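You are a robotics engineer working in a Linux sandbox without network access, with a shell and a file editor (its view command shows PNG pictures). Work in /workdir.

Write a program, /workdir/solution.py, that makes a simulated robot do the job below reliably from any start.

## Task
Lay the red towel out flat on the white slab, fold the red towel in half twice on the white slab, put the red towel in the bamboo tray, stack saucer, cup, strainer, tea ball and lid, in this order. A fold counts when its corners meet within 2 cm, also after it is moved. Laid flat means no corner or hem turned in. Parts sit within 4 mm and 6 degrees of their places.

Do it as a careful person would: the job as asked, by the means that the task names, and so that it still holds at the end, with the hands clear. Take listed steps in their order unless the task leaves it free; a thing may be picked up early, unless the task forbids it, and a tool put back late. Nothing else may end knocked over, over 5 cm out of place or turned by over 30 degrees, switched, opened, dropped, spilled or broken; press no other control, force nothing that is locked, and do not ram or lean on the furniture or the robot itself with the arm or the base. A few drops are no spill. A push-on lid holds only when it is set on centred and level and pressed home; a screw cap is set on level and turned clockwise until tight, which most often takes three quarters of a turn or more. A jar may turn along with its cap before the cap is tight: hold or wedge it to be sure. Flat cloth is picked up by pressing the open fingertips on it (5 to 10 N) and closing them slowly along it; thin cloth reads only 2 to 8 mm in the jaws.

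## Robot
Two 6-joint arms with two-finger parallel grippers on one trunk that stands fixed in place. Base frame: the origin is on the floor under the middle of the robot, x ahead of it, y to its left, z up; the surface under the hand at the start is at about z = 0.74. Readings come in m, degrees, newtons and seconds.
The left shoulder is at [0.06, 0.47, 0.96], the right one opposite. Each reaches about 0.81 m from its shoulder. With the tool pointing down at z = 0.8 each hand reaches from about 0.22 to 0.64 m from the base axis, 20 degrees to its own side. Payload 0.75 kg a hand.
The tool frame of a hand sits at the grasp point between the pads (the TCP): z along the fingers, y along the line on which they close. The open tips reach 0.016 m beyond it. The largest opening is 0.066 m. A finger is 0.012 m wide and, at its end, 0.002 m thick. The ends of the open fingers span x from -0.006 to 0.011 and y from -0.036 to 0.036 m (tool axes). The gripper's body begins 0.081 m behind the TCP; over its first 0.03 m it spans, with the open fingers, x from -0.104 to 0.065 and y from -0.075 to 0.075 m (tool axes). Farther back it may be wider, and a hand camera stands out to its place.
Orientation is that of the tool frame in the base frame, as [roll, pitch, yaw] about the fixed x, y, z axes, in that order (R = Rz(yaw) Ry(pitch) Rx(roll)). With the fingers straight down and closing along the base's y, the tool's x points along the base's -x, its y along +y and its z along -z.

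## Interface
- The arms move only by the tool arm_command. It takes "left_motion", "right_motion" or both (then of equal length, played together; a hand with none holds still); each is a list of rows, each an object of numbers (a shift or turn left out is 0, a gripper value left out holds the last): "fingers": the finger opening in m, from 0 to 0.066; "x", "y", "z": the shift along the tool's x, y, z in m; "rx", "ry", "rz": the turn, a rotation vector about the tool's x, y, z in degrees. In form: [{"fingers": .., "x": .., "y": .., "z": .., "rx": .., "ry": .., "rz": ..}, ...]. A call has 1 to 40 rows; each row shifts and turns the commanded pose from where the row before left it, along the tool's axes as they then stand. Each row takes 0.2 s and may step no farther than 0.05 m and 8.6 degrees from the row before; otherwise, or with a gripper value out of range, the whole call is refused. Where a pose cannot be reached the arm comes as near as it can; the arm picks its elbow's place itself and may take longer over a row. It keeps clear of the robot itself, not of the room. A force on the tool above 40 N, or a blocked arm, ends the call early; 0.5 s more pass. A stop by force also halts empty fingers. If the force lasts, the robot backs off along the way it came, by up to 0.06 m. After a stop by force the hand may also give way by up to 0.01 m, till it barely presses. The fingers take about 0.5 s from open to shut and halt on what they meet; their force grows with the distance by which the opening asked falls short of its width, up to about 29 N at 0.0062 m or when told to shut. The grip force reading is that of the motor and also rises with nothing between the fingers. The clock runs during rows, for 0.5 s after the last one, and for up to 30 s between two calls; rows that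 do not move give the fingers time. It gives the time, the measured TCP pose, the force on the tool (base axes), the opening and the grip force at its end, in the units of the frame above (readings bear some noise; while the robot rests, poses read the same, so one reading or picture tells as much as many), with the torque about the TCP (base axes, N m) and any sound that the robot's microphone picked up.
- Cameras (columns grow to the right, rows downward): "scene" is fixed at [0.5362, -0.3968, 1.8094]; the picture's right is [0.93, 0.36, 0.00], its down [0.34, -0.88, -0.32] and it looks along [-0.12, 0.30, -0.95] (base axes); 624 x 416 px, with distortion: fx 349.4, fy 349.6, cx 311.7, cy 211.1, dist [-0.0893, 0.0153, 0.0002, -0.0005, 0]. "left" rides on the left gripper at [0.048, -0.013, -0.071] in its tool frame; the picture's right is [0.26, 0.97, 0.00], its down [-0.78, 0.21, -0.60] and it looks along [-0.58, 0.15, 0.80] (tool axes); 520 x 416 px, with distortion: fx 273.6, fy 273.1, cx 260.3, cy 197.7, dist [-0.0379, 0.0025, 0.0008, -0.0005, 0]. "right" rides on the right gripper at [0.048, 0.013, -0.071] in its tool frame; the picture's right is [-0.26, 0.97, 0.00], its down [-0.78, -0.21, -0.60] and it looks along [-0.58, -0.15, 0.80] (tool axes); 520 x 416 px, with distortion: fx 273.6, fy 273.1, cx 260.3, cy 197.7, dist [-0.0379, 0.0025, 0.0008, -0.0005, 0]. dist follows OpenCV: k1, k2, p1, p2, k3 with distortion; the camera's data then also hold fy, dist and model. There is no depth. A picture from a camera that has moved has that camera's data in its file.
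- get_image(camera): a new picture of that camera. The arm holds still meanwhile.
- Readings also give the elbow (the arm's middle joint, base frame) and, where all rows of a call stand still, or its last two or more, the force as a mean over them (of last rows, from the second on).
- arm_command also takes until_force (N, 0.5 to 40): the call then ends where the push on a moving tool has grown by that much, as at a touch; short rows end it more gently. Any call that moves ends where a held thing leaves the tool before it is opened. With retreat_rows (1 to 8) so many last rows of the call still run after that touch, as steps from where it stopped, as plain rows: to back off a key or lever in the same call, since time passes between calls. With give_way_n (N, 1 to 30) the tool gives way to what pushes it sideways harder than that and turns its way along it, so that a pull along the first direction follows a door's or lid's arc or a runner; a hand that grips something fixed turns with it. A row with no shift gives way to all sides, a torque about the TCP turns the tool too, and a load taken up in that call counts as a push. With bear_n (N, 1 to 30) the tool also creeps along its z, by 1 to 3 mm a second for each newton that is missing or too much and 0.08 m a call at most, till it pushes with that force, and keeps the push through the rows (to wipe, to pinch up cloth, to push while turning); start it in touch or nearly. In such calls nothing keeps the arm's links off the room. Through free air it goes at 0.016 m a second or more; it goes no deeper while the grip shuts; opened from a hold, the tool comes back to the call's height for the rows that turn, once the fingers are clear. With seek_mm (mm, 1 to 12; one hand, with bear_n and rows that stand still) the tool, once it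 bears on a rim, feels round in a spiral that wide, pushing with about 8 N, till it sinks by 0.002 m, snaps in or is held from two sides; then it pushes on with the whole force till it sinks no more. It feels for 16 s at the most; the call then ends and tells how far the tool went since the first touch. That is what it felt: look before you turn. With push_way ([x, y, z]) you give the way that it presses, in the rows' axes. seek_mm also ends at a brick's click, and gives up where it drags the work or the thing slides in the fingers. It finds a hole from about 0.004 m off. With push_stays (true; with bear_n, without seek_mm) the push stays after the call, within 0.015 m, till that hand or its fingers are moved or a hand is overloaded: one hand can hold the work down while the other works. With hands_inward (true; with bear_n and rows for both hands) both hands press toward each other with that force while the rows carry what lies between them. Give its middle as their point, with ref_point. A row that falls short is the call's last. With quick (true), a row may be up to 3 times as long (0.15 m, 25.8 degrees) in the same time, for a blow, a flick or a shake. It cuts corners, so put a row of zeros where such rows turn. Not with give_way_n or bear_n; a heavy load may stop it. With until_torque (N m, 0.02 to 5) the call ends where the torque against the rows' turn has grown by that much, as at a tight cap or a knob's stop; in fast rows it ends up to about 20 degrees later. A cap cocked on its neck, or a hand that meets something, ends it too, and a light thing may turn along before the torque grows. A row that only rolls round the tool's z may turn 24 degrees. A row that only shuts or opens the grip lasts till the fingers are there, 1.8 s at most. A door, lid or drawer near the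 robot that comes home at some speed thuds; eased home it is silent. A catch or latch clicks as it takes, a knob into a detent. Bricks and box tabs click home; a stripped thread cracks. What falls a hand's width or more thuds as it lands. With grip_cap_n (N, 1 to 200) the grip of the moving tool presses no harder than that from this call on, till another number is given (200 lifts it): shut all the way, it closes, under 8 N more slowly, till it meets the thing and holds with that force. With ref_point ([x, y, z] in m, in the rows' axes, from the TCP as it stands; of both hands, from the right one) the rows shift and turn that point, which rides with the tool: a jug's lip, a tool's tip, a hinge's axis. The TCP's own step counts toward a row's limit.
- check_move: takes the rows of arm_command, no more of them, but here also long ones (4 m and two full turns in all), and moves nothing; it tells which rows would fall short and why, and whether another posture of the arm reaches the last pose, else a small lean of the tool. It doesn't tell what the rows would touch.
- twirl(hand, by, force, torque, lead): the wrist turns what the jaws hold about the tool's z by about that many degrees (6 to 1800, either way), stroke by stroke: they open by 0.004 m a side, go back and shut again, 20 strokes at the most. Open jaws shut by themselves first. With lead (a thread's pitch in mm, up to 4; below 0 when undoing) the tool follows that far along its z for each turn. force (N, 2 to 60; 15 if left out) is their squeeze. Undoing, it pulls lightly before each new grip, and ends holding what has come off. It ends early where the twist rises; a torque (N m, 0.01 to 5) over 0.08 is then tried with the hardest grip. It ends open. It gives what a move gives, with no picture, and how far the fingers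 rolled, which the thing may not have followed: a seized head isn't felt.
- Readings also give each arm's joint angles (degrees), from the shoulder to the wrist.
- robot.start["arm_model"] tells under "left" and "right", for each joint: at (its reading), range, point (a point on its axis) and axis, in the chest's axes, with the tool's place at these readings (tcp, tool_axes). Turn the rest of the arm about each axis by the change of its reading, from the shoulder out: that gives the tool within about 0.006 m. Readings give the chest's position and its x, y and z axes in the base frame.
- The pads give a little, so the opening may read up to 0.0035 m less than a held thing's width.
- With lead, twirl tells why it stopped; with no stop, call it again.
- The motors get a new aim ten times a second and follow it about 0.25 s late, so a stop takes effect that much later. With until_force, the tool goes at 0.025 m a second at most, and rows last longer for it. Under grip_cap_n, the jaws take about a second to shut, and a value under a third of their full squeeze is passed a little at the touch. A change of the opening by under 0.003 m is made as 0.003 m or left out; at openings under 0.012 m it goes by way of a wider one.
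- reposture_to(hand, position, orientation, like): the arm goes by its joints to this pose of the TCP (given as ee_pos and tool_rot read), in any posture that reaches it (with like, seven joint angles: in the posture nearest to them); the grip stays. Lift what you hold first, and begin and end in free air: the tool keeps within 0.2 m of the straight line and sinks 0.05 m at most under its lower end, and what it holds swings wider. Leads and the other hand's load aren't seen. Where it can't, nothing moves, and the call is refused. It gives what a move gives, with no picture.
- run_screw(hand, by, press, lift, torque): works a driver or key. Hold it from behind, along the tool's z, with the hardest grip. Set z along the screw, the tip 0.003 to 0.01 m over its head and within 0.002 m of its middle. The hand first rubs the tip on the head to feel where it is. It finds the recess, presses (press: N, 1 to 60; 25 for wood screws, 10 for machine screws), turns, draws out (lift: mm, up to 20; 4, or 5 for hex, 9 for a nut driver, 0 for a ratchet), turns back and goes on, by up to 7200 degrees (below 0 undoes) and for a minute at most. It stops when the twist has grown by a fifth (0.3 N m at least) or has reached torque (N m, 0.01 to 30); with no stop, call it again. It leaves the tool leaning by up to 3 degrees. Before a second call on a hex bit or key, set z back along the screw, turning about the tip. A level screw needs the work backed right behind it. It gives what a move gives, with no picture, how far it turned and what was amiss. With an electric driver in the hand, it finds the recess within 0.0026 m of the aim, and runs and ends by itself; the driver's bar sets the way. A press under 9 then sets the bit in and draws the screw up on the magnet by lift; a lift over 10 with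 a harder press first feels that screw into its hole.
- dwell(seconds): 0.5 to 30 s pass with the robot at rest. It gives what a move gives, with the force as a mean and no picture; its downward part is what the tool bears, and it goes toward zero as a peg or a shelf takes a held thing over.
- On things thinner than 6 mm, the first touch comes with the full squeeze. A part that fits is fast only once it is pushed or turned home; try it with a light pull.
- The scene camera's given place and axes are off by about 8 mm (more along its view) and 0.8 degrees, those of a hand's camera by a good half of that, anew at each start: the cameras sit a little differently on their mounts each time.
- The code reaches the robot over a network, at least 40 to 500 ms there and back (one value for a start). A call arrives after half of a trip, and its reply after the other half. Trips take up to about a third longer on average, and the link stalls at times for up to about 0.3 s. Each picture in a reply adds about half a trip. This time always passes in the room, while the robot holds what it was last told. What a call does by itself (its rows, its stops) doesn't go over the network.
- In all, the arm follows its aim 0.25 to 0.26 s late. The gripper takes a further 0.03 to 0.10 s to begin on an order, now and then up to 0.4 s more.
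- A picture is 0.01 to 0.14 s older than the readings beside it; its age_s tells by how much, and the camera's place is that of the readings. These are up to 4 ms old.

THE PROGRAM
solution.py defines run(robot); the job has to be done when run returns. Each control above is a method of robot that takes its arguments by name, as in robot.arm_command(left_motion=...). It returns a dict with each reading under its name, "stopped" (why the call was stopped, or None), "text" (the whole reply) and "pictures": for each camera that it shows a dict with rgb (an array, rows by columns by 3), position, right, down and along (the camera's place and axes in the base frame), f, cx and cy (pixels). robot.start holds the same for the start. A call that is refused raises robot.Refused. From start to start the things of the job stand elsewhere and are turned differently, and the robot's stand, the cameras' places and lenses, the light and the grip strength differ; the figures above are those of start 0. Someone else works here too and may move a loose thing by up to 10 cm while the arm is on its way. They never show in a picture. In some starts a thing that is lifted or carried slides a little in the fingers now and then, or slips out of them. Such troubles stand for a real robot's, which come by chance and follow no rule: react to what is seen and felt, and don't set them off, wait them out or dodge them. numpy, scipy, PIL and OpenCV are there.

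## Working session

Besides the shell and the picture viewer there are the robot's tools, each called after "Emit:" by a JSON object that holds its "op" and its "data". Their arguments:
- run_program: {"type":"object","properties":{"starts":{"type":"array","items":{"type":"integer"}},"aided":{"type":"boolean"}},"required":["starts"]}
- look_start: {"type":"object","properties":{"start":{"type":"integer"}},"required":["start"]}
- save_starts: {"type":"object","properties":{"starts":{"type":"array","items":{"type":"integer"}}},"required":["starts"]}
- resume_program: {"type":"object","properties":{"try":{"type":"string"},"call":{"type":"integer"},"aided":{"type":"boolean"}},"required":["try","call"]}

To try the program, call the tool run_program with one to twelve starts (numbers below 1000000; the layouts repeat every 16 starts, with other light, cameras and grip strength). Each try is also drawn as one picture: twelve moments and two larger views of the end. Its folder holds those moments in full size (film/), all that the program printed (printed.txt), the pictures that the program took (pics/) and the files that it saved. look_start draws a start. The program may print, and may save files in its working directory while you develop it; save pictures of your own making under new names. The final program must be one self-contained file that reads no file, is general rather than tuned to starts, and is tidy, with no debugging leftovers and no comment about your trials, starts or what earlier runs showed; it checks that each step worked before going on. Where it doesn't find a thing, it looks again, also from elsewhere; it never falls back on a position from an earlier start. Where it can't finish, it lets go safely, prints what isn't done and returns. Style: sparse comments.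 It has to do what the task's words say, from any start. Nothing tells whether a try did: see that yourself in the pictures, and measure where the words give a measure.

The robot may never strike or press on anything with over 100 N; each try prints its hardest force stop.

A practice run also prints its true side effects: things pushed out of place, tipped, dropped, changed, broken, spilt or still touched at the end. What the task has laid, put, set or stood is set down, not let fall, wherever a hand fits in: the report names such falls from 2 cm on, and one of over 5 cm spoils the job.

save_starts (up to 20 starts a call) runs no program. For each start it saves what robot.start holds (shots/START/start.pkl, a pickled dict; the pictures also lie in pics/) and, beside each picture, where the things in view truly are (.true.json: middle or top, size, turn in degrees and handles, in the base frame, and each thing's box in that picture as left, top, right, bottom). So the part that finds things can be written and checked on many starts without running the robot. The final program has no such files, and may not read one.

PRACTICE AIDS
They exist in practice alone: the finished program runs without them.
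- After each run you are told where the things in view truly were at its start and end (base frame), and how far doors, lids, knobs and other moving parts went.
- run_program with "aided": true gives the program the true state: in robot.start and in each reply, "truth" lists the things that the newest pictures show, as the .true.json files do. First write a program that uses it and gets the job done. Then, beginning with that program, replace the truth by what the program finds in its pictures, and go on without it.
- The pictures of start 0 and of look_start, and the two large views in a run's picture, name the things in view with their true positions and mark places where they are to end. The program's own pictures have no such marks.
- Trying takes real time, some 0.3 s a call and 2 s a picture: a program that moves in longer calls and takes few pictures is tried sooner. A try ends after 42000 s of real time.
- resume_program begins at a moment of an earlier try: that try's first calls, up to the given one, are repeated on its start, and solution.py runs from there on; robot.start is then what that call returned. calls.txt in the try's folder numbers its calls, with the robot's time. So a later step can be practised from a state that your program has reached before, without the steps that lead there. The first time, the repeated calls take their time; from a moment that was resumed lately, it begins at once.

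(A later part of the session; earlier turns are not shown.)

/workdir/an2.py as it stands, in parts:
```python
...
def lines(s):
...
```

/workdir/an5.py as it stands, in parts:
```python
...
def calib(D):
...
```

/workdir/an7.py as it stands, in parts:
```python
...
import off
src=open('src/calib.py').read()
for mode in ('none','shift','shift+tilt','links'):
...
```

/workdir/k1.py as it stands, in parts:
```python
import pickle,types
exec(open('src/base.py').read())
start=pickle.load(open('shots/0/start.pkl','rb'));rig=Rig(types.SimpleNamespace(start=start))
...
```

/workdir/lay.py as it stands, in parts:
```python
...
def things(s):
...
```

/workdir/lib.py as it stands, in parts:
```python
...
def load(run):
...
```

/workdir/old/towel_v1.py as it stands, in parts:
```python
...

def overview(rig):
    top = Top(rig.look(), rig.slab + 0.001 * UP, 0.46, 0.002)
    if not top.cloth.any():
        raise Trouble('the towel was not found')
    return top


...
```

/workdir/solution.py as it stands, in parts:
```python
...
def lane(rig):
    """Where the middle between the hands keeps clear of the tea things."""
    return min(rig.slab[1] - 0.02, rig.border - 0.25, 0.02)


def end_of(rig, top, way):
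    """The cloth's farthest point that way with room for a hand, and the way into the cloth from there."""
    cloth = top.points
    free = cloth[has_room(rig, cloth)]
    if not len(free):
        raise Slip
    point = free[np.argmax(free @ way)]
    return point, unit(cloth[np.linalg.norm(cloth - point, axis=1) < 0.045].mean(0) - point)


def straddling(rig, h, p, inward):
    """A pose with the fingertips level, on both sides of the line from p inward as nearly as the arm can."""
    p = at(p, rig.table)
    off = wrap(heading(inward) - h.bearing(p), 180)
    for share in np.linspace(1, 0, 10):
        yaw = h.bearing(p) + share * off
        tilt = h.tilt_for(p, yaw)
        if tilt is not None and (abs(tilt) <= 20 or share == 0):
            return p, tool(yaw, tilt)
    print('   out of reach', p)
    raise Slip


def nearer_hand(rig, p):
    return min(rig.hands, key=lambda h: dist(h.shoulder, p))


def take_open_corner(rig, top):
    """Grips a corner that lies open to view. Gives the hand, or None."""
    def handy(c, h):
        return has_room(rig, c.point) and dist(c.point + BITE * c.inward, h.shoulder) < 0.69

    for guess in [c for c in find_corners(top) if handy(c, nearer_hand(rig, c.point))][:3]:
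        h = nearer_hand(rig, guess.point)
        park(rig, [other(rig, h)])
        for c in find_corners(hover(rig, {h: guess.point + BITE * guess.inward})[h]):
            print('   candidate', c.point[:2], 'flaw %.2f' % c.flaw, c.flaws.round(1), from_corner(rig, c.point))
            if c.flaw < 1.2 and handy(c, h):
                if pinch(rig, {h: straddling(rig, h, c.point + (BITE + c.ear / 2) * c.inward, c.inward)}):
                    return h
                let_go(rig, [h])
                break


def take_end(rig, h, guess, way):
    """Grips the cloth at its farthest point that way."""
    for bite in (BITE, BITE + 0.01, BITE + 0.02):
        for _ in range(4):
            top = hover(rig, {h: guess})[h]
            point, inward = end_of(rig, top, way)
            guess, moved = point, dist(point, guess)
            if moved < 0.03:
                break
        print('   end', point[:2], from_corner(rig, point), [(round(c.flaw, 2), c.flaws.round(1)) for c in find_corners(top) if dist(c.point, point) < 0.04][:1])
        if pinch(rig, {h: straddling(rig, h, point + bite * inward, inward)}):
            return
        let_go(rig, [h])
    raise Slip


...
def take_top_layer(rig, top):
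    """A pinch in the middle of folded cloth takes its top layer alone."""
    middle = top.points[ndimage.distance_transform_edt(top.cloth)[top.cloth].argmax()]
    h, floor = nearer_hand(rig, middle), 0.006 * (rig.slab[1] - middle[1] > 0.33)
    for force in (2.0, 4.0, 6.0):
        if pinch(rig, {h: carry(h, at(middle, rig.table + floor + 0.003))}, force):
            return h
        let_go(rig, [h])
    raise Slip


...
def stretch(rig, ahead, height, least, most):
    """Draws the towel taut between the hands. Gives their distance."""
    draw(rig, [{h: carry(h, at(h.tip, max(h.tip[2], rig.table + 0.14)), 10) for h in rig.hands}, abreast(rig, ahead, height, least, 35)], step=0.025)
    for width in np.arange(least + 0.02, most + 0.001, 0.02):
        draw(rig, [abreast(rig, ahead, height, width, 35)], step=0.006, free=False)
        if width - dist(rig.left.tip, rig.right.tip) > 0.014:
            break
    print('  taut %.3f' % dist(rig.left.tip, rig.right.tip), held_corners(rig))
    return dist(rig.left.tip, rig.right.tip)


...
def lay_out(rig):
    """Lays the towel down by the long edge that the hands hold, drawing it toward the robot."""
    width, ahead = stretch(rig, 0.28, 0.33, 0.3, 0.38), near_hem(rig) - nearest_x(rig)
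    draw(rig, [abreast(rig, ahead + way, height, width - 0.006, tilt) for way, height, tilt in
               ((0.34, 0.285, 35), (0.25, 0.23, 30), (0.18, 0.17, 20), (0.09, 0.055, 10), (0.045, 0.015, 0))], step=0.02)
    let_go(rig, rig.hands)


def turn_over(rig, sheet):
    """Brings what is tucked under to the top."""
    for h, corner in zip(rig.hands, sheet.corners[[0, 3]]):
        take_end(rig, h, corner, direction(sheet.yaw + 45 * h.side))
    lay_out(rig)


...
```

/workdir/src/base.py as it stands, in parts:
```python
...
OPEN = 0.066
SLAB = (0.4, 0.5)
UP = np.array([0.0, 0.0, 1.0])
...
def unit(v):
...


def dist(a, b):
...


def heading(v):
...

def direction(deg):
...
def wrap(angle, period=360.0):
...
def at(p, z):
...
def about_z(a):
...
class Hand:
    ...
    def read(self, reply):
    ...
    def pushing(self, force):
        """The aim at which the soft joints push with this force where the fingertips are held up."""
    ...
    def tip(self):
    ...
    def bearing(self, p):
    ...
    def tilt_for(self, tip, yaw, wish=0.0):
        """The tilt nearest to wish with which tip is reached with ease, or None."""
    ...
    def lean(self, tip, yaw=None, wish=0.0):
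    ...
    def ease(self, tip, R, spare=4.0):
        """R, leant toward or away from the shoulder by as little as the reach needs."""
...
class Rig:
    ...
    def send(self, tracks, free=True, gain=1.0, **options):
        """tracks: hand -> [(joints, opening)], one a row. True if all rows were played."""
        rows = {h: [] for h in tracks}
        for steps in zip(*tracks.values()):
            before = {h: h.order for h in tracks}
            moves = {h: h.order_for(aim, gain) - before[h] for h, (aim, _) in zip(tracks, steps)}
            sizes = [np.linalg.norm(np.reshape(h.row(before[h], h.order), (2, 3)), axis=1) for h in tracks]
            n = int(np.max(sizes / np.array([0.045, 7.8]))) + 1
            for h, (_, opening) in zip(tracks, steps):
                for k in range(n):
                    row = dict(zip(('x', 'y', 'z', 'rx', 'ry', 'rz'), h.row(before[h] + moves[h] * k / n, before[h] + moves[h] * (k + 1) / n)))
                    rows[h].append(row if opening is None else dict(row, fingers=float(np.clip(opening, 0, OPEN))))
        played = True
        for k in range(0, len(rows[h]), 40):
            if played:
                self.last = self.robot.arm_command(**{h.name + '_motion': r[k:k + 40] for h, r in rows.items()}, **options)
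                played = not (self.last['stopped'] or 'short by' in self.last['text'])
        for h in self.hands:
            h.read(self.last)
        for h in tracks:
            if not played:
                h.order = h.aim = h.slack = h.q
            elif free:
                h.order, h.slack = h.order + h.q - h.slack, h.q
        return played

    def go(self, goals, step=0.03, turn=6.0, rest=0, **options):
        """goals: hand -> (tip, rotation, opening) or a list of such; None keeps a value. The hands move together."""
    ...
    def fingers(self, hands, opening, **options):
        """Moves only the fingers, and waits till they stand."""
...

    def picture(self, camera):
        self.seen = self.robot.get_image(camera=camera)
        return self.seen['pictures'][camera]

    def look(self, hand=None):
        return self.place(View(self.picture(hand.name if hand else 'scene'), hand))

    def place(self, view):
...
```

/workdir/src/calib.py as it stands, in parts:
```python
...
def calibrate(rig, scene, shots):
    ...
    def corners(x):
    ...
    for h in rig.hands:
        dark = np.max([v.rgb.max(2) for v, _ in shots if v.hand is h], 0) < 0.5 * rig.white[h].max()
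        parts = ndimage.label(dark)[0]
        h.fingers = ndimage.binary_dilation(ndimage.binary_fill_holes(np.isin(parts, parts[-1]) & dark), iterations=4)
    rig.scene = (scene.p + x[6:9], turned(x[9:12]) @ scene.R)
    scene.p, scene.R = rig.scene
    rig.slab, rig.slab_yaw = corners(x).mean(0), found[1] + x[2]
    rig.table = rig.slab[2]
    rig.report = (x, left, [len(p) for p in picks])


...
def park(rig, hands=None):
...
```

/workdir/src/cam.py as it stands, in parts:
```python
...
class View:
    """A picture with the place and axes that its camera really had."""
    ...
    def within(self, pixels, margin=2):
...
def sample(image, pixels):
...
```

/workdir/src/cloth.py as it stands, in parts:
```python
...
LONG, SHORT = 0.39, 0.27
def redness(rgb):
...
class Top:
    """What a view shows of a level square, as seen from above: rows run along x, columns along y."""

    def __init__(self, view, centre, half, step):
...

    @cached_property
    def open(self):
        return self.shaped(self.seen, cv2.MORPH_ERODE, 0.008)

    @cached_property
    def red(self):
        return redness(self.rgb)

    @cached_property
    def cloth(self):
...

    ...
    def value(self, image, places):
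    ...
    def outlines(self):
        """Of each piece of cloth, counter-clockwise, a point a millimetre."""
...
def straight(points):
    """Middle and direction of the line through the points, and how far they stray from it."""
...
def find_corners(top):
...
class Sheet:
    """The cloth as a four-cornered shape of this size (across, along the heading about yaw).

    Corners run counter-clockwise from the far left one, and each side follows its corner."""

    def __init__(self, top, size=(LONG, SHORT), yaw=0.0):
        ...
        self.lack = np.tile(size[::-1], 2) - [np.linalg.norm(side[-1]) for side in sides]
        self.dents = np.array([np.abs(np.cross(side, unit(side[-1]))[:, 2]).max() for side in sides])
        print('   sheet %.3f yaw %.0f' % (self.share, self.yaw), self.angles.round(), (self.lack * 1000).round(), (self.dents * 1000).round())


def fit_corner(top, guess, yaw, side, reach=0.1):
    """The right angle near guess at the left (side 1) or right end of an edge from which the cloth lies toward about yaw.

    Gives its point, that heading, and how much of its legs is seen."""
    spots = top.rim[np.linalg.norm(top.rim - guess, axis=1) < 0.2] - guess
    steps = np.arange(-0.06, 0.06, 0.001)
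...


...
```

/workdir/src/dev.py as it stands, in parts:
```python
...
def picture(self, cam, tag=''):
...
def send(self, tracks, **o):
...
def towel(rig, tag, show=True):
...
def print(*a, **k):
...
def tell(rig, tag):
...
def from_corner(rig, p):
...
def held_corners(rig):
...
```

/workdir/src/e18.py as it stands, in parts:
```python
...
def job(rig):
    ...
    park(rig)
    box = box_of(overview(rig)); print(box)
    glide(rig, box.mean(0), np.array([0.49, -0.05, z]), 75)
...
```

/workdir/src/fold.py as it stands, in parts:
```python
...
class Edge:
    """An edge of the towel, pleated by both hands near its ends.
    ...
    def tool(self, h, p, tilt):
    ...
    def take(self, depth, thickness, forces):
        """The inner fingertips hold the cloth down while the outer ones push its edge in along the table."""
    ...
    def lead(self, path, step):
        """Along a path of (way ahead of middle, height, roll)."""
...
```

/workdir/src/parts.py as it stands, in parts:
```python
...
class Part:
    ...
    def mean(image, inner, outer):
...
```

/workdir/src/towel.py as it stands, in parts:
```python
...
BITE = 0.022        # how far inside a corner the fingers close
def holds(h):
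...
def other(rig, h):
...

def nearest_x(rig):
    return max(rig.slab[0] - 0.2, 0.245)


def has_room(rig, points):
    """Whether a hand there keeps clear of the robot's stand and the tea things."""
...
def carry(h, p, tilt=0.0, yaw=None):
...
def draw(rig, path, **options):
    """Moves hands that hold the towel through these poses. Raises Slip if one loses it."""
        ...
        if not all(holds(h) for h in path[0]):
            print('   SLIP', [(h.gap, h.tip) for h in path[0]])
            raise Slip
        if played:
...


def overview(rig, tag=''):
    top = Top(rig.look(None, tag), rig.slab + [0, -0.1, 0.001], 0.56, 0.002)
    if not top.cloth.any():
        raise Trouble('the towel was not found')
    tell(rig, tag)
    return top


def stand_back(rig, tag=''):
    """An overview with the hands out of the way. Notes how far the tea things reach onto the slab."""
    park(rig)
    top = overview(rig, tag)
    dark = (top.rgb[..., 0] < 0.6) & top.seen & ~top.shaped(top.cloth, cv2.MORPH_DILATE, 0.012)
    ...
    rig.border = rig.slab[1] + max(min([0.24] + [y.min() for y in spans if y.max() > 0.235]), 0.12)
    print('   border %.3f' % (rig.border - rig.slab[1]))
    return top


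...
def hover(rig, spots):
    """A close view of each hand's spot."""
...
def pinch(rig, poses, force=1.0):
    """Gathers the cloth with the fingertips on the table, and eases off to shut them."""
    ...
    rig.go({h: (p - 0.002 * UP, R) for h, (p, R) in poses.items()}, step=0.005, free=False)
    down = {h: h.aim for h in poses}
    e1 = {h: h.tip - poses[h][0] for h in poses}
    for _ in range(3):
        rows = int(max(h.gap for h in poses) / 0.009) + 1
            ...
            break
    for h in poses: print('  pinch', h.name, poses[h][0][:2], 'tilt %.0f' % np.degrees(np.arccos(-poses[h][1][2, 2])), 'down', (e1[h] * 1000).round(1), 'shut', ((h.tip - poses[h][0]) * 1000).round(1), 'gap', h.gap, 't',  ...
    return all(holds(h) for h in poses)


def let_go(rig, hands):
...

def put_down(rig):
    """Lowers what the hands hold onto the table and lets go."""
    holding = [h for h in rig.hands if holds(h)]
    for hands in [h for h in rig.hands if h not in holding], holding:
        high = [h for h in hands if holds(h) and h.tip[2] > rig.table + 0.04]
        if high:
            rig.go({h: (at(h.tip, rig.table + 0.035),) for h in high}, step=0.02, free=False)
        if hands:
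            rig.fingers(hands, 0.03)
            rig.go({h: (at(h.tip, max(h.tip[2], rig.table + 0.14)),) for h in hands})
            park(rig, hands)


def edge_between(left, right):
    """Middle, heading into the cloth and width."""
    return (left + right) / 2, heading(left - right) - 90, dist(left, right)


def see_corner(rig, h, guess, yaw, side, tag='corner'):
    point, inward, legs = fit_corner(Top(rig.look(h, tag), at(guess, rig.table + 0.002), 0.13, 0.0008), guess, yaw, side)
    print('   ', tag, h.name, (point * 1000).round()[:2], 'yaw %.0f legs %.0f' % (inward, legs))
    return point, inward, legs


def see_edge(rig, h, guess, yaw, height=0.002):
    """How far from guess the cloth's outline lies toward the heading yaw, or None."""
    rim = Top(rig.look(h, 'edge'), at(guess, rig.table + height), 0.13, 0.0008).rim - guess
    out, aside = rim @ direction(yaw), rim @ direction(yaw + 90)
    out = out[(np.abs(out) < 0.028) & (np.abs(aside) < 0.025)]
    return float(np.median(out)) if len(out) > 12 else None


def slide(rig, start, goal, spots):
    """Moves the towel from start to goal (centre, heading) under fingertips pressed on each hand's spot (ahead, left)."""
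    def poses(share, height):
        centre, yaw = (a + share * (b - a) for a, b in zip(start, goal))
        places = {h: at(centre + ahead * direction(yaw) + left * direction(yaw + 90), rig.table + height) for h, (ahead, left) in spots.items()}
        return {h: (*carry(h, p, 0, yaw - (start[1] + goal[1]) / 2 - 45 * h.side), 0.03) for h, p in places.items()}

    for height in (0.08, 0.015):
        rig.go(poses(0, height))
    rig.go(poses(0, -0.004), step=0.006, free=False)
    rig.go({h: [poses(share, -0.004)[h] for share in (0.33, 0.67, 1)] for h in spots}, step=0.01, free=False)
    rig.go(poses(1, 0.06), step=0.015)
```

```bash
cd /workdir && cp src/fold.py old/fold_v10.py && cp src/flat.py old/flat_v3.py && cp src/towel.py old/towel_v1.py && cp src/cloth.py old/cloth_v1.py && cp src/dev.py old/dev_v1.py
python3 - <<'E'
import re
def sub(f,a,b,n=1):
    s=open(f).read(); assert a in s,(f,a); open(f,'w').write(s.replace(a,b) if n==0 else s.replace(a,b,n))
sub('src/base.py','''            sizes = [np.linalg.norm(np.reshape(h.row(before[h], h.order), (2, 3)), axis=1) for h in tracks]
            n = int(np.max(sizes / np.array([0.045, 7.8]))) + 1
            for h, (_, opening) in zip(tracks, steps):
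                for k in range(n):
                    row = dict(zip(('x', 'y', 'z', 'rx', 'ry', 'rz'), h.row(before[h] + moves[h] * k / n, before[h] + moves[h] * (k + 1) / n)))
                    rows[h].append(row if opening is None else dict(row, fingers=float(np.clip(opening, 0, OPEN))))
''','''            for n in range(1, 200):
                parts = [[h.row(before[h] + moves[h] * k / n, before[h] + moves[h] * (k + 1) / n) for k in range(n)] for h in tracks]
                if np.all(np.linalg.norm(np.reshape(parts, (-1, 2, 3)), axis=2) < (0.045, 7.8)):
                    break
            for h, own, (_, opening) in zip(tracks, parts, steps):
                grip = {} if opening is None else {'fingers': float(np.clip(opening, 0, OPEN))}
                rows[h] += [dict(zip(('x', 'y', 'z', 'rx', 'ry', 'rz'), row), **grip) for row in own]
''')
sub('src/base.py','''    def picture(self, camera):
        self.seen = self.robot.get_image(camera=camera)
        return self.seen['pictures'][camera]

    def look(self, hand=None):
        return self.place(View(self.picture(hand.name if hand else 'scene'), hand))
''','''    def picture(self, camera):
        return self.robot.get_image(camera=camera)['pictures'][camera]

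    def look(self, hand=None):
        return self.place(View(self.picture(hand.name if hand else 'scene'), hand))
''')
sub('src/calib.py',"[len(p) for p in picks])","[len(p) for p in picks]) #D")
sub('src/cloth.py','''    @cached_property
    def rim(self):
        """Points of the cloth's outline where it is in plain view."""
        return np.concatenate([line[self.value(self.open, line) > 0.99] for line in self.outlines()] + [np.zeros((0, 3))])
''','''    @cached_property
    def rim(self):
        """Points of the cloth's outline where it is in plain view, and the ways into the cloth from them."""
        pieces = [np.zeros((2, 0, 3))]
        for line in self.outlines():
            inward = np.cross(UP, np.roll(line, -5, 0) - np.roll(line, 5, 0)) / 0.01
            pieces.append(np.array([line, inward])[:, self.value(self.open, line) > 0.99])
        return np.concatenate(pieces, 1)
''')
sub('src/cloth.py',"    spots = top.rim[np.linalg.norm(top.rim - guess, axis=1) < 0.2] - guess","    spots = top.rim[0] - guess")
sub('src/cloth.py','''        self.dents = np.array([np.abs(np.cross(side, unit(side[-1]))[:, 2]).max() for side in sides])
        print('   sheet %.3f yaw %.0f' % (self.share, self.yaw), self.angles.round(), (self.lack * 1000).round(), (self.dents * 1000).round())
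''','''        self.dents = np.array([np.abs(np.cross(side, unit(side[-1]))[:, 2]).max() for side in sides])
        self.lines = [straight(start + side[len(side) // 6:len(side) - len(side) // 6])[:2] for start, side in zip(self.corners, sides)]
        self.waist = [size[1 - k] - abs((self.lines[1 - k][0] - self.lines[3 - k][0]) @ direction(self.yaw + 90 * k)) for k in (0, 1)]
        print('   sheet %.3f yaw %.0f' % (self.share, self.yaw), self.angles.round(), (self.lack * 1000).round(), (self.dents * 1000).round(), (np.array(self.waist) * 1000).round()) #D
''')
sub('src/cloth.py','''    Corners run counter-clockwise from the far left one, and each side follows its corner."""''','''    Corners run counter-clockwise from the far left one, and each side follows its corner.
    lack is what each side falls short of its length, waist the same through the middle (along, across)."""''')
sub('src/towel.py','''def edge_between(left, right):
    """Middle, heading into the cloth and width."""
    return (left + right) / 2, heading(left - right) - 90, dist(left, right)


''','')
open('src/cloth.py','a').write('''

def edge_between(left, right):
    """Middle, heading into the cloth and width."""
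    return (left + right) / 2, heading(left - right) - 90, dist(left, right)


def crowd(values, reach):
    """How many of the values gather at most about one place within reach of zero, and that place."""
    steps = np.arange(-reach, reach, 0.0005)
    score = np.clip(1 - np.abs(values - steps[:, None]) / 0.004, 0, 1).sum(1)
    return score.max(), steps[score.argmax()]


def fit_end(tops, ends, reach):
    """The left and right corner of an edge within reach of these ends, from the pieces that the views show, or None."""
    middle, yaw, width = edge_between(*ends)
    rim, inward = np.concatenate([top.rim for top in tops], 1)
    rim = rim - middle
    rear = rim[(inward @ direction(yaw) > 0.85) & (np.abs(rim @ direction(yaw + 90)) < width / 2 + reach)]
    yaw += max(np.linspace(-300, 300, 61) * reach, key=lambda a: crowd(rear @ direction(yaw + a), reach)[0] - 0.02 * abs(a) / reach)
    ahead, left = direction(yaw), direction(yaw + 90)
    seen, way = crowd(rear @ ahead, reach)
    if seen < 30:
        return None
    flanks = [rim[(side * inward @ left < -0.85) & (np.abs(rim @ ahead - way - 0.02) < 0.02)] @ left - side * width / 2 for side in (1, -1)]
    counts, offsets = np.transpose([crowd(flank, reach) for flank in flanks])
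    weights = np.clip(counts - 5, 0, 20)
    aside, found = weights @ offsets / max(weights.sum(), 4), []
    for side in (1, -1):
        seen, more = crowd(rear[side * (rear @ left - aside) > width / 2 - 0.06] @ ahead - way, 0.008)
        found.append(middle + (way + more * (seen > 15)) * ahead + (aside + side * width / 2) * left)
    return found
''')
E
python3 - <<'E'
exec(open('/workdir/lib.py').read())
for s in (2,3,4,6,8,10):
    D=load(f'121_start{s}');P=D['pics'];tb=D['state']['table']
    for i,d in enumerate(P):
        if d['tag'] in('land','drawn'):
            groups=[[i]]
            if d['tag']=='land' and P[i+1]['tag']=='over': groups+=[[i+1,i+2],[i+3,i+4]]
            w=0.27 if d['tag']=='land' else 0.19
            for g in groups:
                t=[t for j in g for t in P[j]['truth'] if t['name']=='red towel'][0]
                c=D['mine'](t['own_corners']); c=c[np.argsort(c[:,2])[:2]]; c=c[np.argsort(-c[:,1])]
                if d['tag']=='drawn': c=c[np.argsort(c[:,0])]; ends=[at(c.mean(0),tb)+[0.02,0.19,0],at(c.mean(0),tb)+[0.02,0,0]]
                elif len(g)==1: ends=[at(c.mean(0),tb)+[-0.015,-0.015,0]+k*w/2*direction(104) for k in (1,-1)]
                f=fit_end([Top(P[j]['v'],at(np.mean(ends,0),tb+0.002),0.2,0.001) for j in g],ends,0.05 if len(g)==1 else 0.02)
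                print(s,d['tag'],g,None if f is None else ((np.array(f if w>0.2 else [f[1]]*2)-c)[:,:2]*1000).round().tolist())
                ends=f or ends
E
```

```text
2 land [41] [[1.0, -1.0], [-4.0, -2.0]]
2 land [42, 43] [[2.0, -1.0], [-1.0, -2.0]]
2 land [44, 45] [[2.0, -1.0], [-2.0, -2.0]]
2 drawn [62] [[-9.0, -17.0], [-10.0, 6.0]]
3 land [99] [[-1.0, 3.0], [-1.0, 9.0]]
3 land [100, 101] [[-3.0, -4.0], [0.0, 2.0]]
3 land [102, 103] [[-6.0, 9.0], [-4.0, 16.0]]
3 drawn [120] [[2.0, -1.0], [-5.0, 5.0]]
4 land [48] [[-4.0, -6.0], [1.0, 2.0]]
4 land [50] [[-4.0, -5.0], [2.0, 2.0]]
4 land [52] [[-3.0, -6.0], [2.0, 1.0]]
6 land [40] [[-2.0, 3.0], [0.0, -3.0]]
6 land [41, 42] [[-7.0, 3.0], [-1.0, -3.0]]
6 land [43, 44] [[-6.0, 3.0], [-1.0, -2.0]]
6 drawn [61] [[-9.0, 2.0], [-14.0, -23.0]]
6 land [130] [[-1.0, -1.0], [1.0, 4.0]]
6 land [131, 132] [[-2.0, 2.0], [-2.0, 6.0]]
6 land [133, 134] [[-2.0, 2.0], [1.0, 6.0]]
6 drawn [151] [[3.0, -14.0], [-3.0, 4.0]]
8 land [41] [[-3.0, 1.0], [-1.0, 1.0]]
8 land [42, 43] [[-3.0, 2.0], [-0.0, 2.0]]
8 land [44, 45] [[-3.0, 2.0], [-0.0, 2.0]]
8 drawn [62] [[-2.0, 11.0], [-5.0, 16.0]]
10 land [48] [[-4.0, 4.0], [-1.0, 6.0]]
10 land [49, 50] [[-2.0, 0.0], [0.0, 3.0]]
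10 land [51, 52] [[-2.0, 0.0], [1.0, 3.0]]
10 drawn [69] [[1.0, -6.0], [-2.0, -6.0]]
```

```bash
cd /workdir && python3 - <<'E'
def sub(f,a,b,n=1):
    s=open(f).read(); assert a in s,(f,a); open(f,'w').write(s.replace(a,b) if n==0 else s.replace(a,b,n))
sub('src/cloth.py',"(np.abs(rim @ ahead - way - 0.02) < 0.02)]","(np.abs(rim @ ahead - way) < reach + 0.005)]")
f='src/towel.py'
sub(f,"for h in path[0]])\n","for h in path[0]]) #D\n")
sub(f,'''def overview(rig, tag=''):
    top = Top(rig.look(None, tag),''','''def overview(rig):
    top = Top(rig.look(),''')
sub(f,"    tell(rig, tag)\n","")
sub(f,"def stand_back(rig, tag=''):","def stand_back(rig):")
sub(f,"overview(rig, tag)","overview(rig)")
sub(f,"    print('   border %.3f' % (rig.border - rig.slab[1]))\n","")
sub(f,"for h in poses}\n    for _ in range(3):\n        rows","for h in poses} #D\n    for _ in range(3):\n        rows")
sub(f,"'t', rig.last['clock'])\n","'t', rig.last['clock']) #D\n")
s=open(f).read(); s=s[:s.index('def put_down')]+'''def put_down(rig):
    """Draws what the hands hold down onto the table and lets go."""
    holding = [h for h in rig.hands if holds(h)]
    for hands in [h for h in rig.hands if h not in holding], holding:
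        if hands and hands is holding and hands[0].tip[2] > rig.table + 0.04:
            middle = np.mean([h.tip for h in hands], 0)
            end = at([0.3 if middle[0] > 0.42 else 0.5, 0.06 * sum(h.side for h in hands) - 0.02], rig.table + 0.03)
            rig.go({h: (h.tip + end - middle,) for h in hands}, step=0.02, free=False)
        if hands:
            rig.fingers(hands, 0.03)
            rig.go({h: (at(h.tip, max(h.tip[2], rig.table + 0.14)),) for h in hands})
            park(rig, hands)


def see_corner(rig, h, guess, yaw, side):
    point, inward, legs = fit_corner(Top(rig.look(h), at(guess, rig.table + 0.002), 0.13, 0.0008), guess, yaw, side)
    print('    corner', h.name, (point * 1000).round()[:2], 'yaw %.0f legs %.0f' % (inward, legs), from_corner(rig, point)) #D
    return point


def see_edge(rig, h, guess, yaw, height=0.002):
    """How far from guess the cloth's outline lies toward the heading yaw."""
    rim = Top(rig.look(h), at(guess, rig.table + height), 0.13, 0.0008).rim[0] - guess
    out, aside = rim @ direction(yaw), rim @ direction(yaw + 90)
    out = out[(np.abs(out) < 0.028) & (np.abs(aside) < 0.025)]
    if len(out) < 12:
        raise Slip
    return float(np.median(out))


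def slide(rig, start, goal, spots):
    """Moves the towel from start to goal (centre, heading) under fingertips pressed on each hand's spot (ahead, left)."""
    def poses(share, height):
        centre, yaw = (a + share * (b - a) for a, b in zip(start, goal))
        places = {h: at(centre + ahead * direction(yaw) + left * direction(yaw + 90), rig.table + height) for h, (ahead, left) in spots.items()}
        return {h: (*carry(h, p, 0, yaw - (start[1] + goal[1]) / 2 - 45 * h.side), 0.03) for h, p in places.items()}

    for height in (0.08, 0.015):
        rig.go(poses(0, height))
    rig.go(poses(0, -0.004), step=0.006, free=False)
    rig.go({h: [poses(share, -0.004)[h] for share in (0.33, 0.67, 1)] for h in spots}, step=0.01, free=False)
    rig.go(poses(1, 0.06), step=0.015)


def pull(rig, sheet, shift):
    """Draws the spread towel along the table by its leading side. Gives it as it lies then."""
    centre, spot = sheet.corners.mean(0), unit(at(shift, 0)) * [0.09, 0.15, 0]
    slide(rig, (centre, 0.0), (centre + shift + 0.008 * unit(shift), 0.0), {nearer_hand(rig, centre + spot + shift): spot[:2]})
    return Sheet(stand_back(rig))
'''
s=s.replace('''def nearest_x(rig):''','''def nearer_hand(rig, p):
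    return min(rig.hands, key=lambda h: dist(h.shoulder, p))


def nearest_x(rig):''')
open(f,'w').write(s)
E
cat > src/flat.py <<'E'


# ---------------------------------------------------------------- laying the towel flat

DIAGONAL = float(np.hypot(LONG, SHORT))


def lane(rig):
    """Where the middle between the hands keeps clear of the tea things."""
    return min(rig.slab[1] - 0.02, rig.border - 0.25, 0.02)


def near_hem(rig):
    return max(rig.slab[0] - 0.195, 0.275)


def end_of(rig, top, way):
    """The cloth's farthest point that way with room for a hand, and the way into the cloth from there."""
    cloth = top.points
    free = cloth[has_room(rig, cloth)]
    if not len(free):
        raise Slip
    point = free[np.argmax(free @ way)]
    return point, unit(cloth[np.linalg.norm(cloth - point, axis=1) < 0.045].mean(0) - point)


def straddling(rig, h, p, inward):
    """A pose with the fingertips level, on both sides of the line from p inward as nearly as the arm can."""
    p = at(p, rig.table)
    off = wrap(heading(inward) - h.bearing(p), 180)
    for share in np.linspace(1, 0, 10):
        yaw = h.bearing(p) + share * off
        tilt = h.tilt_for(p, yaw)
        if tilt is not None and abs(tilt) <= (20 if share else 46):
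            return p, tool(yaw, tilt)
    raise Slip


def take_open_corner(rig, top):
    """Grips a corner that lies open to view. Gives the hand, or None."""
    def handy(c, h):
        return has_room(rig, c.point) and dist(c.point + BITE * c.inward, h.shoulder) < 0.69

    for guess in [c for c in find_corners(top) if handy(c, nearer_hand(rig, c.point))][:3]:
        h = nearer_hand(rig, guess.point)
        park(rig, [other(rig, h)])
        for c in find_corners(hover(rig, {h: guess.point + BITE * guess.inward})[h]):
            if c.flaw < 1.2 and handy(c, h):
                if pinch(rig, {h: straddling(rig, h, c.point + (BITE + c.ear / 2) * c.inward, c.inward)}):
                    return h
                let_go(rig, [h])
                break


def take_end(rig, h, guess, way):
    """Grips the cloth at its farthest point that way."""
    for bite in (BITE, BITE + 0.01, BITE + 0.02):
        for _ in range(4):
            point, inward = end_of(rig, hover(rig, {h: guess})[h], way)
            guess, moved = point, dist(point, guess)
            if moved < 0.03:
                break
        print('   end', point[:2], from_corner(rig, point)) #D
        if pinch(rig, {h: straddling(rig, h, point + bite * inward, inward)}):
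            return
        let_go(rig, [h])
    raise Slip


def take_near_end(rig, top):
    way = unit([-1.0, -0.2, 0])
    point = end_of(rig, top, way)[0]
    h = nearer_hand(rig, point)
    park(rig, [other(rig, h)])
    take_end(rig, h, point, way)
    return h


def take_top_layer(rig, top):
    """A pinch in the middle of folded cloth takes its top layer alone."""
    middle = top.points[ndimage.distance_transform_edt(top.cloth)[top.cloth].argmax()]
    h, floor = nearer_hand(rig, middle), 0.006 * (rig.slab[1] - middle[1] > 0.33)
    for force in (2.0, 4.0, 6.0):
        if pinch(rig, {h: carry(h, at(middle, rig.table + floor + 0.003))}, force):
            return h
        let_go(rig, [h])
    raise Slip


def hang_length(rig, h):
    """How far the towel hangs down from this hand, as the other hand sees it."""
    watcher = other(rig, h)
    rig.go({watcher: carry(watcher, [0.36, 0.4 * watcher.side, rig.table + 0.24], 35, -100 * watcher.side)})
    view, drops = rig.look(watcher), np.arange(0.1, 0.5, 0.003)
    pixels = view.pixels(h.tip - drops[:, None, None] * UP + np.arange(-0.12, 0.12, 0.003)[:, None] * direction(0))
    red = (redness(sample(view.rgb.astype(np.float32), pixels) / view.white) > 0.25) & view.within(pixels)
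    patches, count = ndimage.label(ndimage.binary_dilation(ndimage.binary_opening(red), iterations=3))
    return drops[(patches == 1 + np.bincount(patches.ravel())[1:].argmax()).any(1)].max() if count else 0.3


def trail(rig, h):
    """Lets the towel hang out from the hand, and draws its tail out on the table. Gives its length, the tail's likely place and its way."""
    near = np.array([nearest_x(rig) + 0.02, min(-0.14 * h.side, rig.border - 0.06), rig.table])
    far = at([near[0] + 0.235, min(near[1] + 0.3 * h.side, rig.border - 0.08)], rig.table)
    draw(rig, [{h: carry(h, p, tilt)} for p, tilt in ((at(h.tip, max(h.tip[2], rig.table + 0.15)), 15),
                                                      (at((h.tip + near) / 2, rig.table + 0.47), 35), (near + 0.49 * UP, 45))])
    length = np.clip(hang_length(rig, h) + 0.02, 0.22, DIAGONAL - BITE)
    print('  hangs %.3f' % length, lowest(rig, h)) #D
    draw(rig, [{h: carry(h, near + share * (far - near) + (length - sunk) * UP, tilt)} for share, sunk, tilt in
               ((0, -0.02, 45), (0.32, 0.025, 40), (0.74, 0.1, 35), (1, 0.18, 30))], step=0.02)
    return length, near + np.interp(length, (0.22, 0.35), (0.55, 0.37)) * (far - near), unit(near - far)


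def abreast(rig, x, height, width, tilt):
    return {h: carry(h, [x, lane(rig) + h.side * width / 2, rig.table + height], tilt, -50 * h.side) for h in rig.hands}


def stretch(rig, height, least, most):
    """Draws the towel taut between the hands. Gives their distance."""
    x = nearest_x(rig) + 0.275
    draw(rig, [{h: carry(h, at(h.tip, max(h.tip[2], rig.table + 0.14)), 10) for h in rig.hands}, abreast(rig, x, height, least, 35)], step=0.025)
    for width in np.arange(least + 0.02, most + 0.001, 0.02):
        draw(rig, [abreast(rig, x, height, width, 35)], step=0.006, free=False)
        if width - dist(rig.left.tip, rig.right.tip) > 0.014:
            break
    print('  taut %.3f' % dist(rig.left.tip, rig.right.tip), held_corners(rig)) #D
    return dist(rig.left.tip, rig.right.tip)


def take_diagonal(rig, h):
    """Hung up by any point, the towel has a corner lowest. The hands take that in turn till they hold a diagonal, and lay it down."""
    for turn in range(6):
        length, tail, way = trail(rig, h)
        if length < 0.32:
            put_down_at = carry(h, at(h.tip, rig.table + 0.03))
            draw(rig, [{h: put_down_at}])
            let_go(rig, [h])
            tail = end_of(rig, stand_back(rig), way)[0]
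            h = nearer_hand(rig, tail - [0, 0.08 * h.side, 0])
            take_end(rig, h, tail, way)
            continue
        take_end(rig, other(rig, h), tail, way)
        width = stretch(rig, 0.27, 0.34 if length > 0.4 else 0.26, 0.44)
        draw(rig, [abreast(rig, nearest_x(rig) + ahead, height, width - 0.01, tilt) for ahead, height, tilt in
                   ((0.315, 0.23, 35), (0.235, 0.16, 30), (0.075, 0.05, 10), (0.015, 0.015, 0))], step=0.02)
        if width > DIAGONAL - 0.06 - 0.012 * turn:
            return
        let_go(rig, [h])
        park(rig, [h])
        h = other(rig, h)
    raise Slip


def peak_way(h):
    return unit([1.0, 0.6 * h.side, 0])


def take_long_edge(rig):
    """Laid down by its diagonal the towel has two peaks. The stripes tell the upper one, which the hand on its side takes."""
    top = overview(rig)
    middle = at((rig.left.tip + rig.right.tip) / 2, top.origin[2])
    grain = top.grain(middle + np.mgrid[0.05:0.125:0.002, -0.045:0.045:0.002, 0:1].reshape(3, -1).T)[0]
    peaks = {h: end_of(rig, top, peak_way(h))[0] for h in rig.hands}
    h = min(peaks, key=lambda h: abs(wrap(grain - heading(peaks[h] - other(rig, h).tip), 90)))
    let_go(rig, [h])
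    take_end(rig, h, peaks[h], peak_way(h))


def lay_out(rig):
    """Lays the towel down by the long edge that the hands hold, drawing it toward the robot."""
    width, end = stretch(rig, 0.33, 0.28, 0.38), near_hem(rig) + 0.025
    draw(rig, [abreast(rig, end + share * (0.68 - end), height, width - 0.006, tilt) for share, height, tilt in
               ((1, 0.275, 35), (0.76, 0.228, 35), (0.52, 0.17, 20), (0.23, 0.06, 10), (0.07, 0.025, 10), (0, 0.012, 10))], step=0.018)
    let_go(rig, rig.hands)


def turn_over(rig, sheet):
    """Brings what is tucked under to the top."""
    print('  TURN') #D
    edge = Edge(rig, sheet.corners[1:3], 1, (0.03, 0.03), (0, 0))
    edge.take(0.033, 0.001, (3, 3))
    edge.lead([(0.036, 0.025), (0.05, 0.09), (0.06, 0.2), (0.06, 0.28)], 0.02)
    edge.middle, edge.yaw = at([near_hem(rig), lane(rig)], rig.table), 0.0
    edge.lead([(-0.04, 0.28), (-0.04, 0.25), (0.01, 0.235), (0.08, 0.223), (0.125, 0.19), (0.185, 0.11), (0.24, 0.04), (0.262, 0.01)], 0.016)
    let_go(rig, rig.hands)


def sweep(rig, h, origin, yaw, pin, path, gap):
    """One hand holds the towel down at pin while this one's fingertips graze it along the same threads.

    Places are (way from origin toward yaw, way to this hand's side, height)."""
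    holder = other(rig, h)

    def pose(hand, place, lift=0.0):
        p = at(origin + place[0] * direction(yaw) + place[1] * direction(yaw + 90 * h.side), rig.table + place[2] + lift)
        p[:2] = max(p[0], 0.272), min(p[1], rig.border - 0.035)
        tilt = np.interp(place[1], (0.08, 0.19), (20, -10)) if hand is h else 30
        return p, hand.ease(p, hand.lean(p * [0.9, 1, 1], yaw - 90 * hand.side, tilt), 2), gap

    rig.go({holder: pose(holder, pin, 0.08), h: pose(h, path[0], 0.08)})
    rig.go({holder: pose(holder, pin), h: pose(h, path[0], 0.012)}, step=0.014, free=False)
    rig.send({holder: [(holder.pushing(-9 * UP), None)] * 2}, free=False)
    rig.go({h: [pose(h, place) for place in path]}, step=0.012, free=False)
    print('  swept', h.name, len(path), ((holder.tip - pose(holder, pin)[0]) * 1000).round(1), ((h.tip - h.goal[0]) * 1000).round(1)) #D
    rig.go({holder: pose(holder, pin, 0.08), h: pose(h, path[-1], 0.08)})


def sweep_hem(rig, sheet, k, height):
    """Pushes the middle of the long hem at corner k open if it is turned in, and runs along it out over that corner."""
    side, lip = 3 if k in (0, 3) else 1, sheet.waist[0] > 0.01
    middle, way = sheet.lines[4 - side if lip else side]
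    yaw, inward, end = wrap(heading(way) + 90, 180), 2 - side, LONG / 2 + max(sheet.lack[side], 0) / 2 + 0.01
    if lip:
        start = min(2 * sheet.waist[0] + 0.035, 0.155)
        pin, path = (SHORT - 0.03, 0, 0), [(start, 0.01, height), (0.02, 0.01, height), (0.026, 0.04, 0.0035), (0.026, end, 0.003)]
    else:
        pin, path = (0.026, -0.12, 0), [(0.026, 0.06, height), (0.026, end, height)]
    print('  HEM', k, lip) #D
    pin, *path = np.array([pin] + path) * [inward, 1, 1]
    sweep(rig, rig.hands[k // 2], middle - lip * inward * SHORT * direction(yaw), yaw, pin, path, 0.036)


def sweep_side(rig, sheet, h, height):
    print('  HEM', 4 + (h.side < 0), False) #D
    sweep(rig, h, sheet.corners.mean(0), sheet.yaw, (0, -0.12, 0), [(0, 0.06, height), (0, LONG / 2 + sheet.waist[1] / 2, height)], OPEN)


def close_corners(rig, sheet):
    """Where the corners lie as seen from close by, and which of them are turned in."""
    points, turned_in = sheet.corners.copy(), np.ones(4, bool)
    for pair in ((0, 2), (1, 3)):
        tops = hover(rig, {h: points[k] + 0.015 * unit(points.mean(0) - points[k]) for h, k in zip(rig.hands, pair)})
        for h, k in zip(rig.hands, pair):
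            c = next((c for c in find_corners(tops[h]) if dist(c.point, points[k]) < 0.035 and c.flaws[0] < 1.3), None)
            print('   corner', k, c and (round(c.ear * 1000, 1), c.flaws.round(1), from_corner(rig, c.point))) #D
            if c:
                points[k], turned_in[k] = c.point, c.ear > (0.0095 if k in (1, 2) else 0.007)
    return points, turned_in


def square_up(rig, sheet, y, within):
    """Slides the towel to its place on the slab if it lies farther off than that. Gives it as it lies then."""
    middle, yaw, _ = edge_between(*sheet.corners[[0, 3]])
    goal = at([near_hem(rig) + SHORT, y], middle[2])
    if abs(yaw) > 11:
        slide(rig, (middle, yaw), (goal, 0.0), {h: (-0.11, 0.13 * h.side) for h in rig.hands})
        return Sheet(stand_back(rig))
    return pull(rig, sheet, goal - middle) if dist(middle, goal) > within else sheet


def smooth(rig):
    """Sweeps out the worst corner or side, ever closer to the table, for as long as that helps. Gives the sheet and whether it lies flat."""
    before, vain, last = np.full(6, np.inf), np.zeros(6, int), None
    for steps_left in range(11, -1, -1):
        sheet = Sheet(stand_back(rig))
        if sheet.share < 0.55 or abs(sheet.lack[3]) > 0.09:
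            break
        sheet = square_up(rig, sheet, lane(rig), 0.035)
        flaws = np.maximum(sheet.lack, 0) + 0.5 * sheet.dents
        faults = np.r_[flaws + np.roll(flaws, 1) + 0.001 * np.maximum(sheet.angles - 105, 0), [2 * sheet.waist[1]] * 2]
        if sheet.share > 0.955 and sheet.lack.max() < 0.025 and sheet.dents.max() < 0.02:
            points, turned_in = close_corners(rig, sheet)
            short = np.tile([SHORT, LONG], 2) - np.linalg.norm(points - np.roll(points, -1, 0), axis=1)
            print('   short', (short * 1000).round()) #D
            if not turned_in.any() and max(*short, *sheet.waist) < 0.013 and sheet.dents.max() < 0.016:
                return sheet, True
            faults[:4] += 0.06 * turned_in
        if last is not None:
            vain[last] += faults[last] > 0.8 * before[last]
        worth = faults * [0.7, 1, 1, 0.7, 1, 1] * (vain < [2, 2, 2, 2, 1, 1]) * 0.7 ** vain
        last, before = int(worth.argmax()), faults
        if worth[last] < 0.45 * faults.max() or not steps_left:
            break
        height = 0.0008 if vain[last] else 0.002
        if last < 4:
            sweep_hem(rig, sheet, last, height)
        else:
            sweep_side(rig, sheet, rig.hands[last - 4], height)
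    return sheet, False


def flatten(rig, folded):
    top = stand_back(rig)
    if Sheet(top).share < 0.9 or not folded:
        take_diagonal(rig, take_open_corner(rig, top) or take_near_end(rig, top) if not folded else take_top_layer(rig, top))
        take_long_edge(rig)
        lay_out(rig)
    sheet, flat = smooth(rig)
    if not flat and sheet.share > 0.8 and abs(sheet.lack[1]) < 0.03:
        turn_over(rig, sheet)
        sheet, flat = smooth(rig)
    if not flat:
        raise Slip
    for _ in range(2):
        spots = (sheet.corners - rig.slab) @ about_z(rig.slab_yaw)
        room = at(np.array(SLAB) / 2 - 0.006, 1)
        shift = np.maximum(-room - spots.min(0), 0) + np.minimum(room - spots.max(0), 0)
        shift[1] = min(shift[1], rig.border - 0.015 - sheet.corners[:, 1].max())
        if np.linalg.norm(shift) > 0.005:
            sheet = pull(rig, sheet, shift)
    return sheet
E
grep -n "sheet " runs/121_start{2,11,12,4}/mine.txt | grep -E "sheet (0.9[6-9]|1.0)" | cut -c1-140 | head -20; cat src/tea.py | grep -n "print\|tag\|look(\|off_truth\|tea_report\|picture(" ; grep -n "print\|tag\|look(\|off_truth\|picture(" src/parts.py src/tray.py
```

```text
runs/121_start2/mine.txt:31:   sheet 1.021 yaw 3 [109. 116.  99.  95.] [13. 14. -1.  2.] [13.  9.  4.  6.]
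runs/121_start2/mine.txt:38:   sheet 1.002 yaw -1 [103. 115. 100.  90.] [11. 21.  5.  5.] [11.  8.  4.  9.]
runs/121_start2/mine.txt:42:   sheet 1.043 yaw 0 [105.  95. 101. 103.] [ 4.  1. -4. -1.] [8. 4. 6. 6.]
runs/121_start2/mine.txt:67:   sheet 1.025 yaw 15 [109. 125.  96. 119.] [ 4.  1. 18. -3.] [13.  5.  7.  4.]
runs/121_start2/mine.txt:71:   sheet 1.015 yaw 0 [107. 107. 123. 105.] [-5.  8.  2. 18.] [ 4. 12.  4.  5.]
runs/121_start11/mine.txt:19:   sheet 1.015 yaw -1 [ 99. 116.  94. 104.] [10. 10.  4.  1.] [ 5.  8.  5. 11.]
runs/121_start11/mine.txt:27:   sheet 1.025 yaw -0 [109. 105.  92. 109.] [-0.  3.  7.  3.] [5. 7. 5. 9.]
runs/121_start11/mine.txt:35:   sheet 1.041 yaw -2 [103. 105.  92. 114.] [-2. -1. -3.  7.] [5. 9. 9. 5.]
runs/121_start12/mine.txt:35:   sheet 0.982 yaw 5 [105. 107.  84. 104.] [11. 32. -6. -1.] [10.  7.  6.  7.]
runs/121_start12/mine.txt:39:   sheet 0.981 yaw 7 [ 98. 107.  90.  99.] [12. 37. -7. -2.] [9. 7. 8. 7.]
runs/121_start12/mine.txt:42:   sheet 0.971 yaw 0 [104. 104.  96.  95.] [13. 41. -6.  2.] [10.  3.  7.  6.]
runs/121_start12/mine.txt:46:   sheet 0.971 yaw 2 [ 99. 103.  93.  95.] [10. 37. -7. -4.] [12.  9.  8.  7.]
runs/121_start12/mine.txt:62:   sheet 0.989 yaw -1 [ 94. 106.  93. 103.] [ 3. 20. -8.  1.] [ 6. 23.  8.  7.]
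runs/121_start12/mine.txt:66:   sheet 1.040 yaw -3 [ 92. 110. 108.  99.] [-1.  2. -7. -1.] [7. 6. 7. 6.]
runs/121_start12/mine.txt:73:   sheet 1.016 yaw 0 [ 91. 110.  83.  94.] [-1.  7.  1.  2.] [6. 5. 3. 5.]
runs/121_start12/mine.txt:77:   sheet 1.039 yaw 2 [ 98. 103. 102. 103.] [-1.  2. -7.  1.] [7. 4. 8. 7.]
runs/121_start4/mine.txt:58:   sheet 0.991 yaw -3 [106.  94.  92. 100.] [ 6.  2. 12.  6.] [ 7.  4.  4. 11.]
runs/121_start4/mine.txt:66:   sheet 1.022 yaw -1 [105. 100.  94. 120.] [ 2. -6. 13.  5.] [ 8.  5.  6. 15.]
16:def look_past(rig, h, tag=''):
18:    view = rig.look(h, tag)
29:            if np.linalg.norm(fit[0] - foot) > 0.0025 or fit is fits[1] or not fit[2] > 0.55: print('   in hand', tag, ((fit[0] - foot) * 1000).round(1), np.degrees(fit[1] - axis).round(1), np.round([f[2] for f in fits], 2), h.gap, off_truth(rig, part, *fit[:2]))
128:    if in_turn: print('   spot', part.name, found)
158:            if part.foot is not None: print('   ball', ((part.foot - seat_of(part)) * 1000).round(1), off_truth(rig, part, part.foot, UP))
164:        if not support > 0.75 or stacked(part, 0.02): print('   see', part.name, foot, 'tilt %.0f support %.2f' % (np.degrees(np.arccos(axis[2])), support), off_truth(rig, part, foot, axis))
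194:        print('   above', ((foot - part.foot) * 1000).round(1), round(support, 2))
204:    print('   at grip', (e * 1000).round(1), 'tilt', tilt, 'gap', h.gap, rig.last[h.name + '_grip_force'])
237:            print('   base moved', ((base.foot - known) * 1000).round(1))
243:        print('   low', ((foot - SAUCER.foot) * 1000).round(1), round(support, 2))
254:    print('   down', ((h.tip - over(0)[0]) * 1000).round(1), h.force)
255:    rig.look(h, 'down')
279:        print(part.name, rig.last['clock'])
287:                print('   cup off', ((CUP.foot - SAUCER.foot) * 1000).round(1), round(support, 2))
301:                print('   SLIP', h.gap, h.tip)
src/tray.py:32:    print('   tray', centre, yaw, round(fit, 2))
src/tray.py:39:    rough = tray_in(rig.look(), beside)
src/tray.py:44:        found = tray_in(rig.look(h, 'tray'), spot)
```

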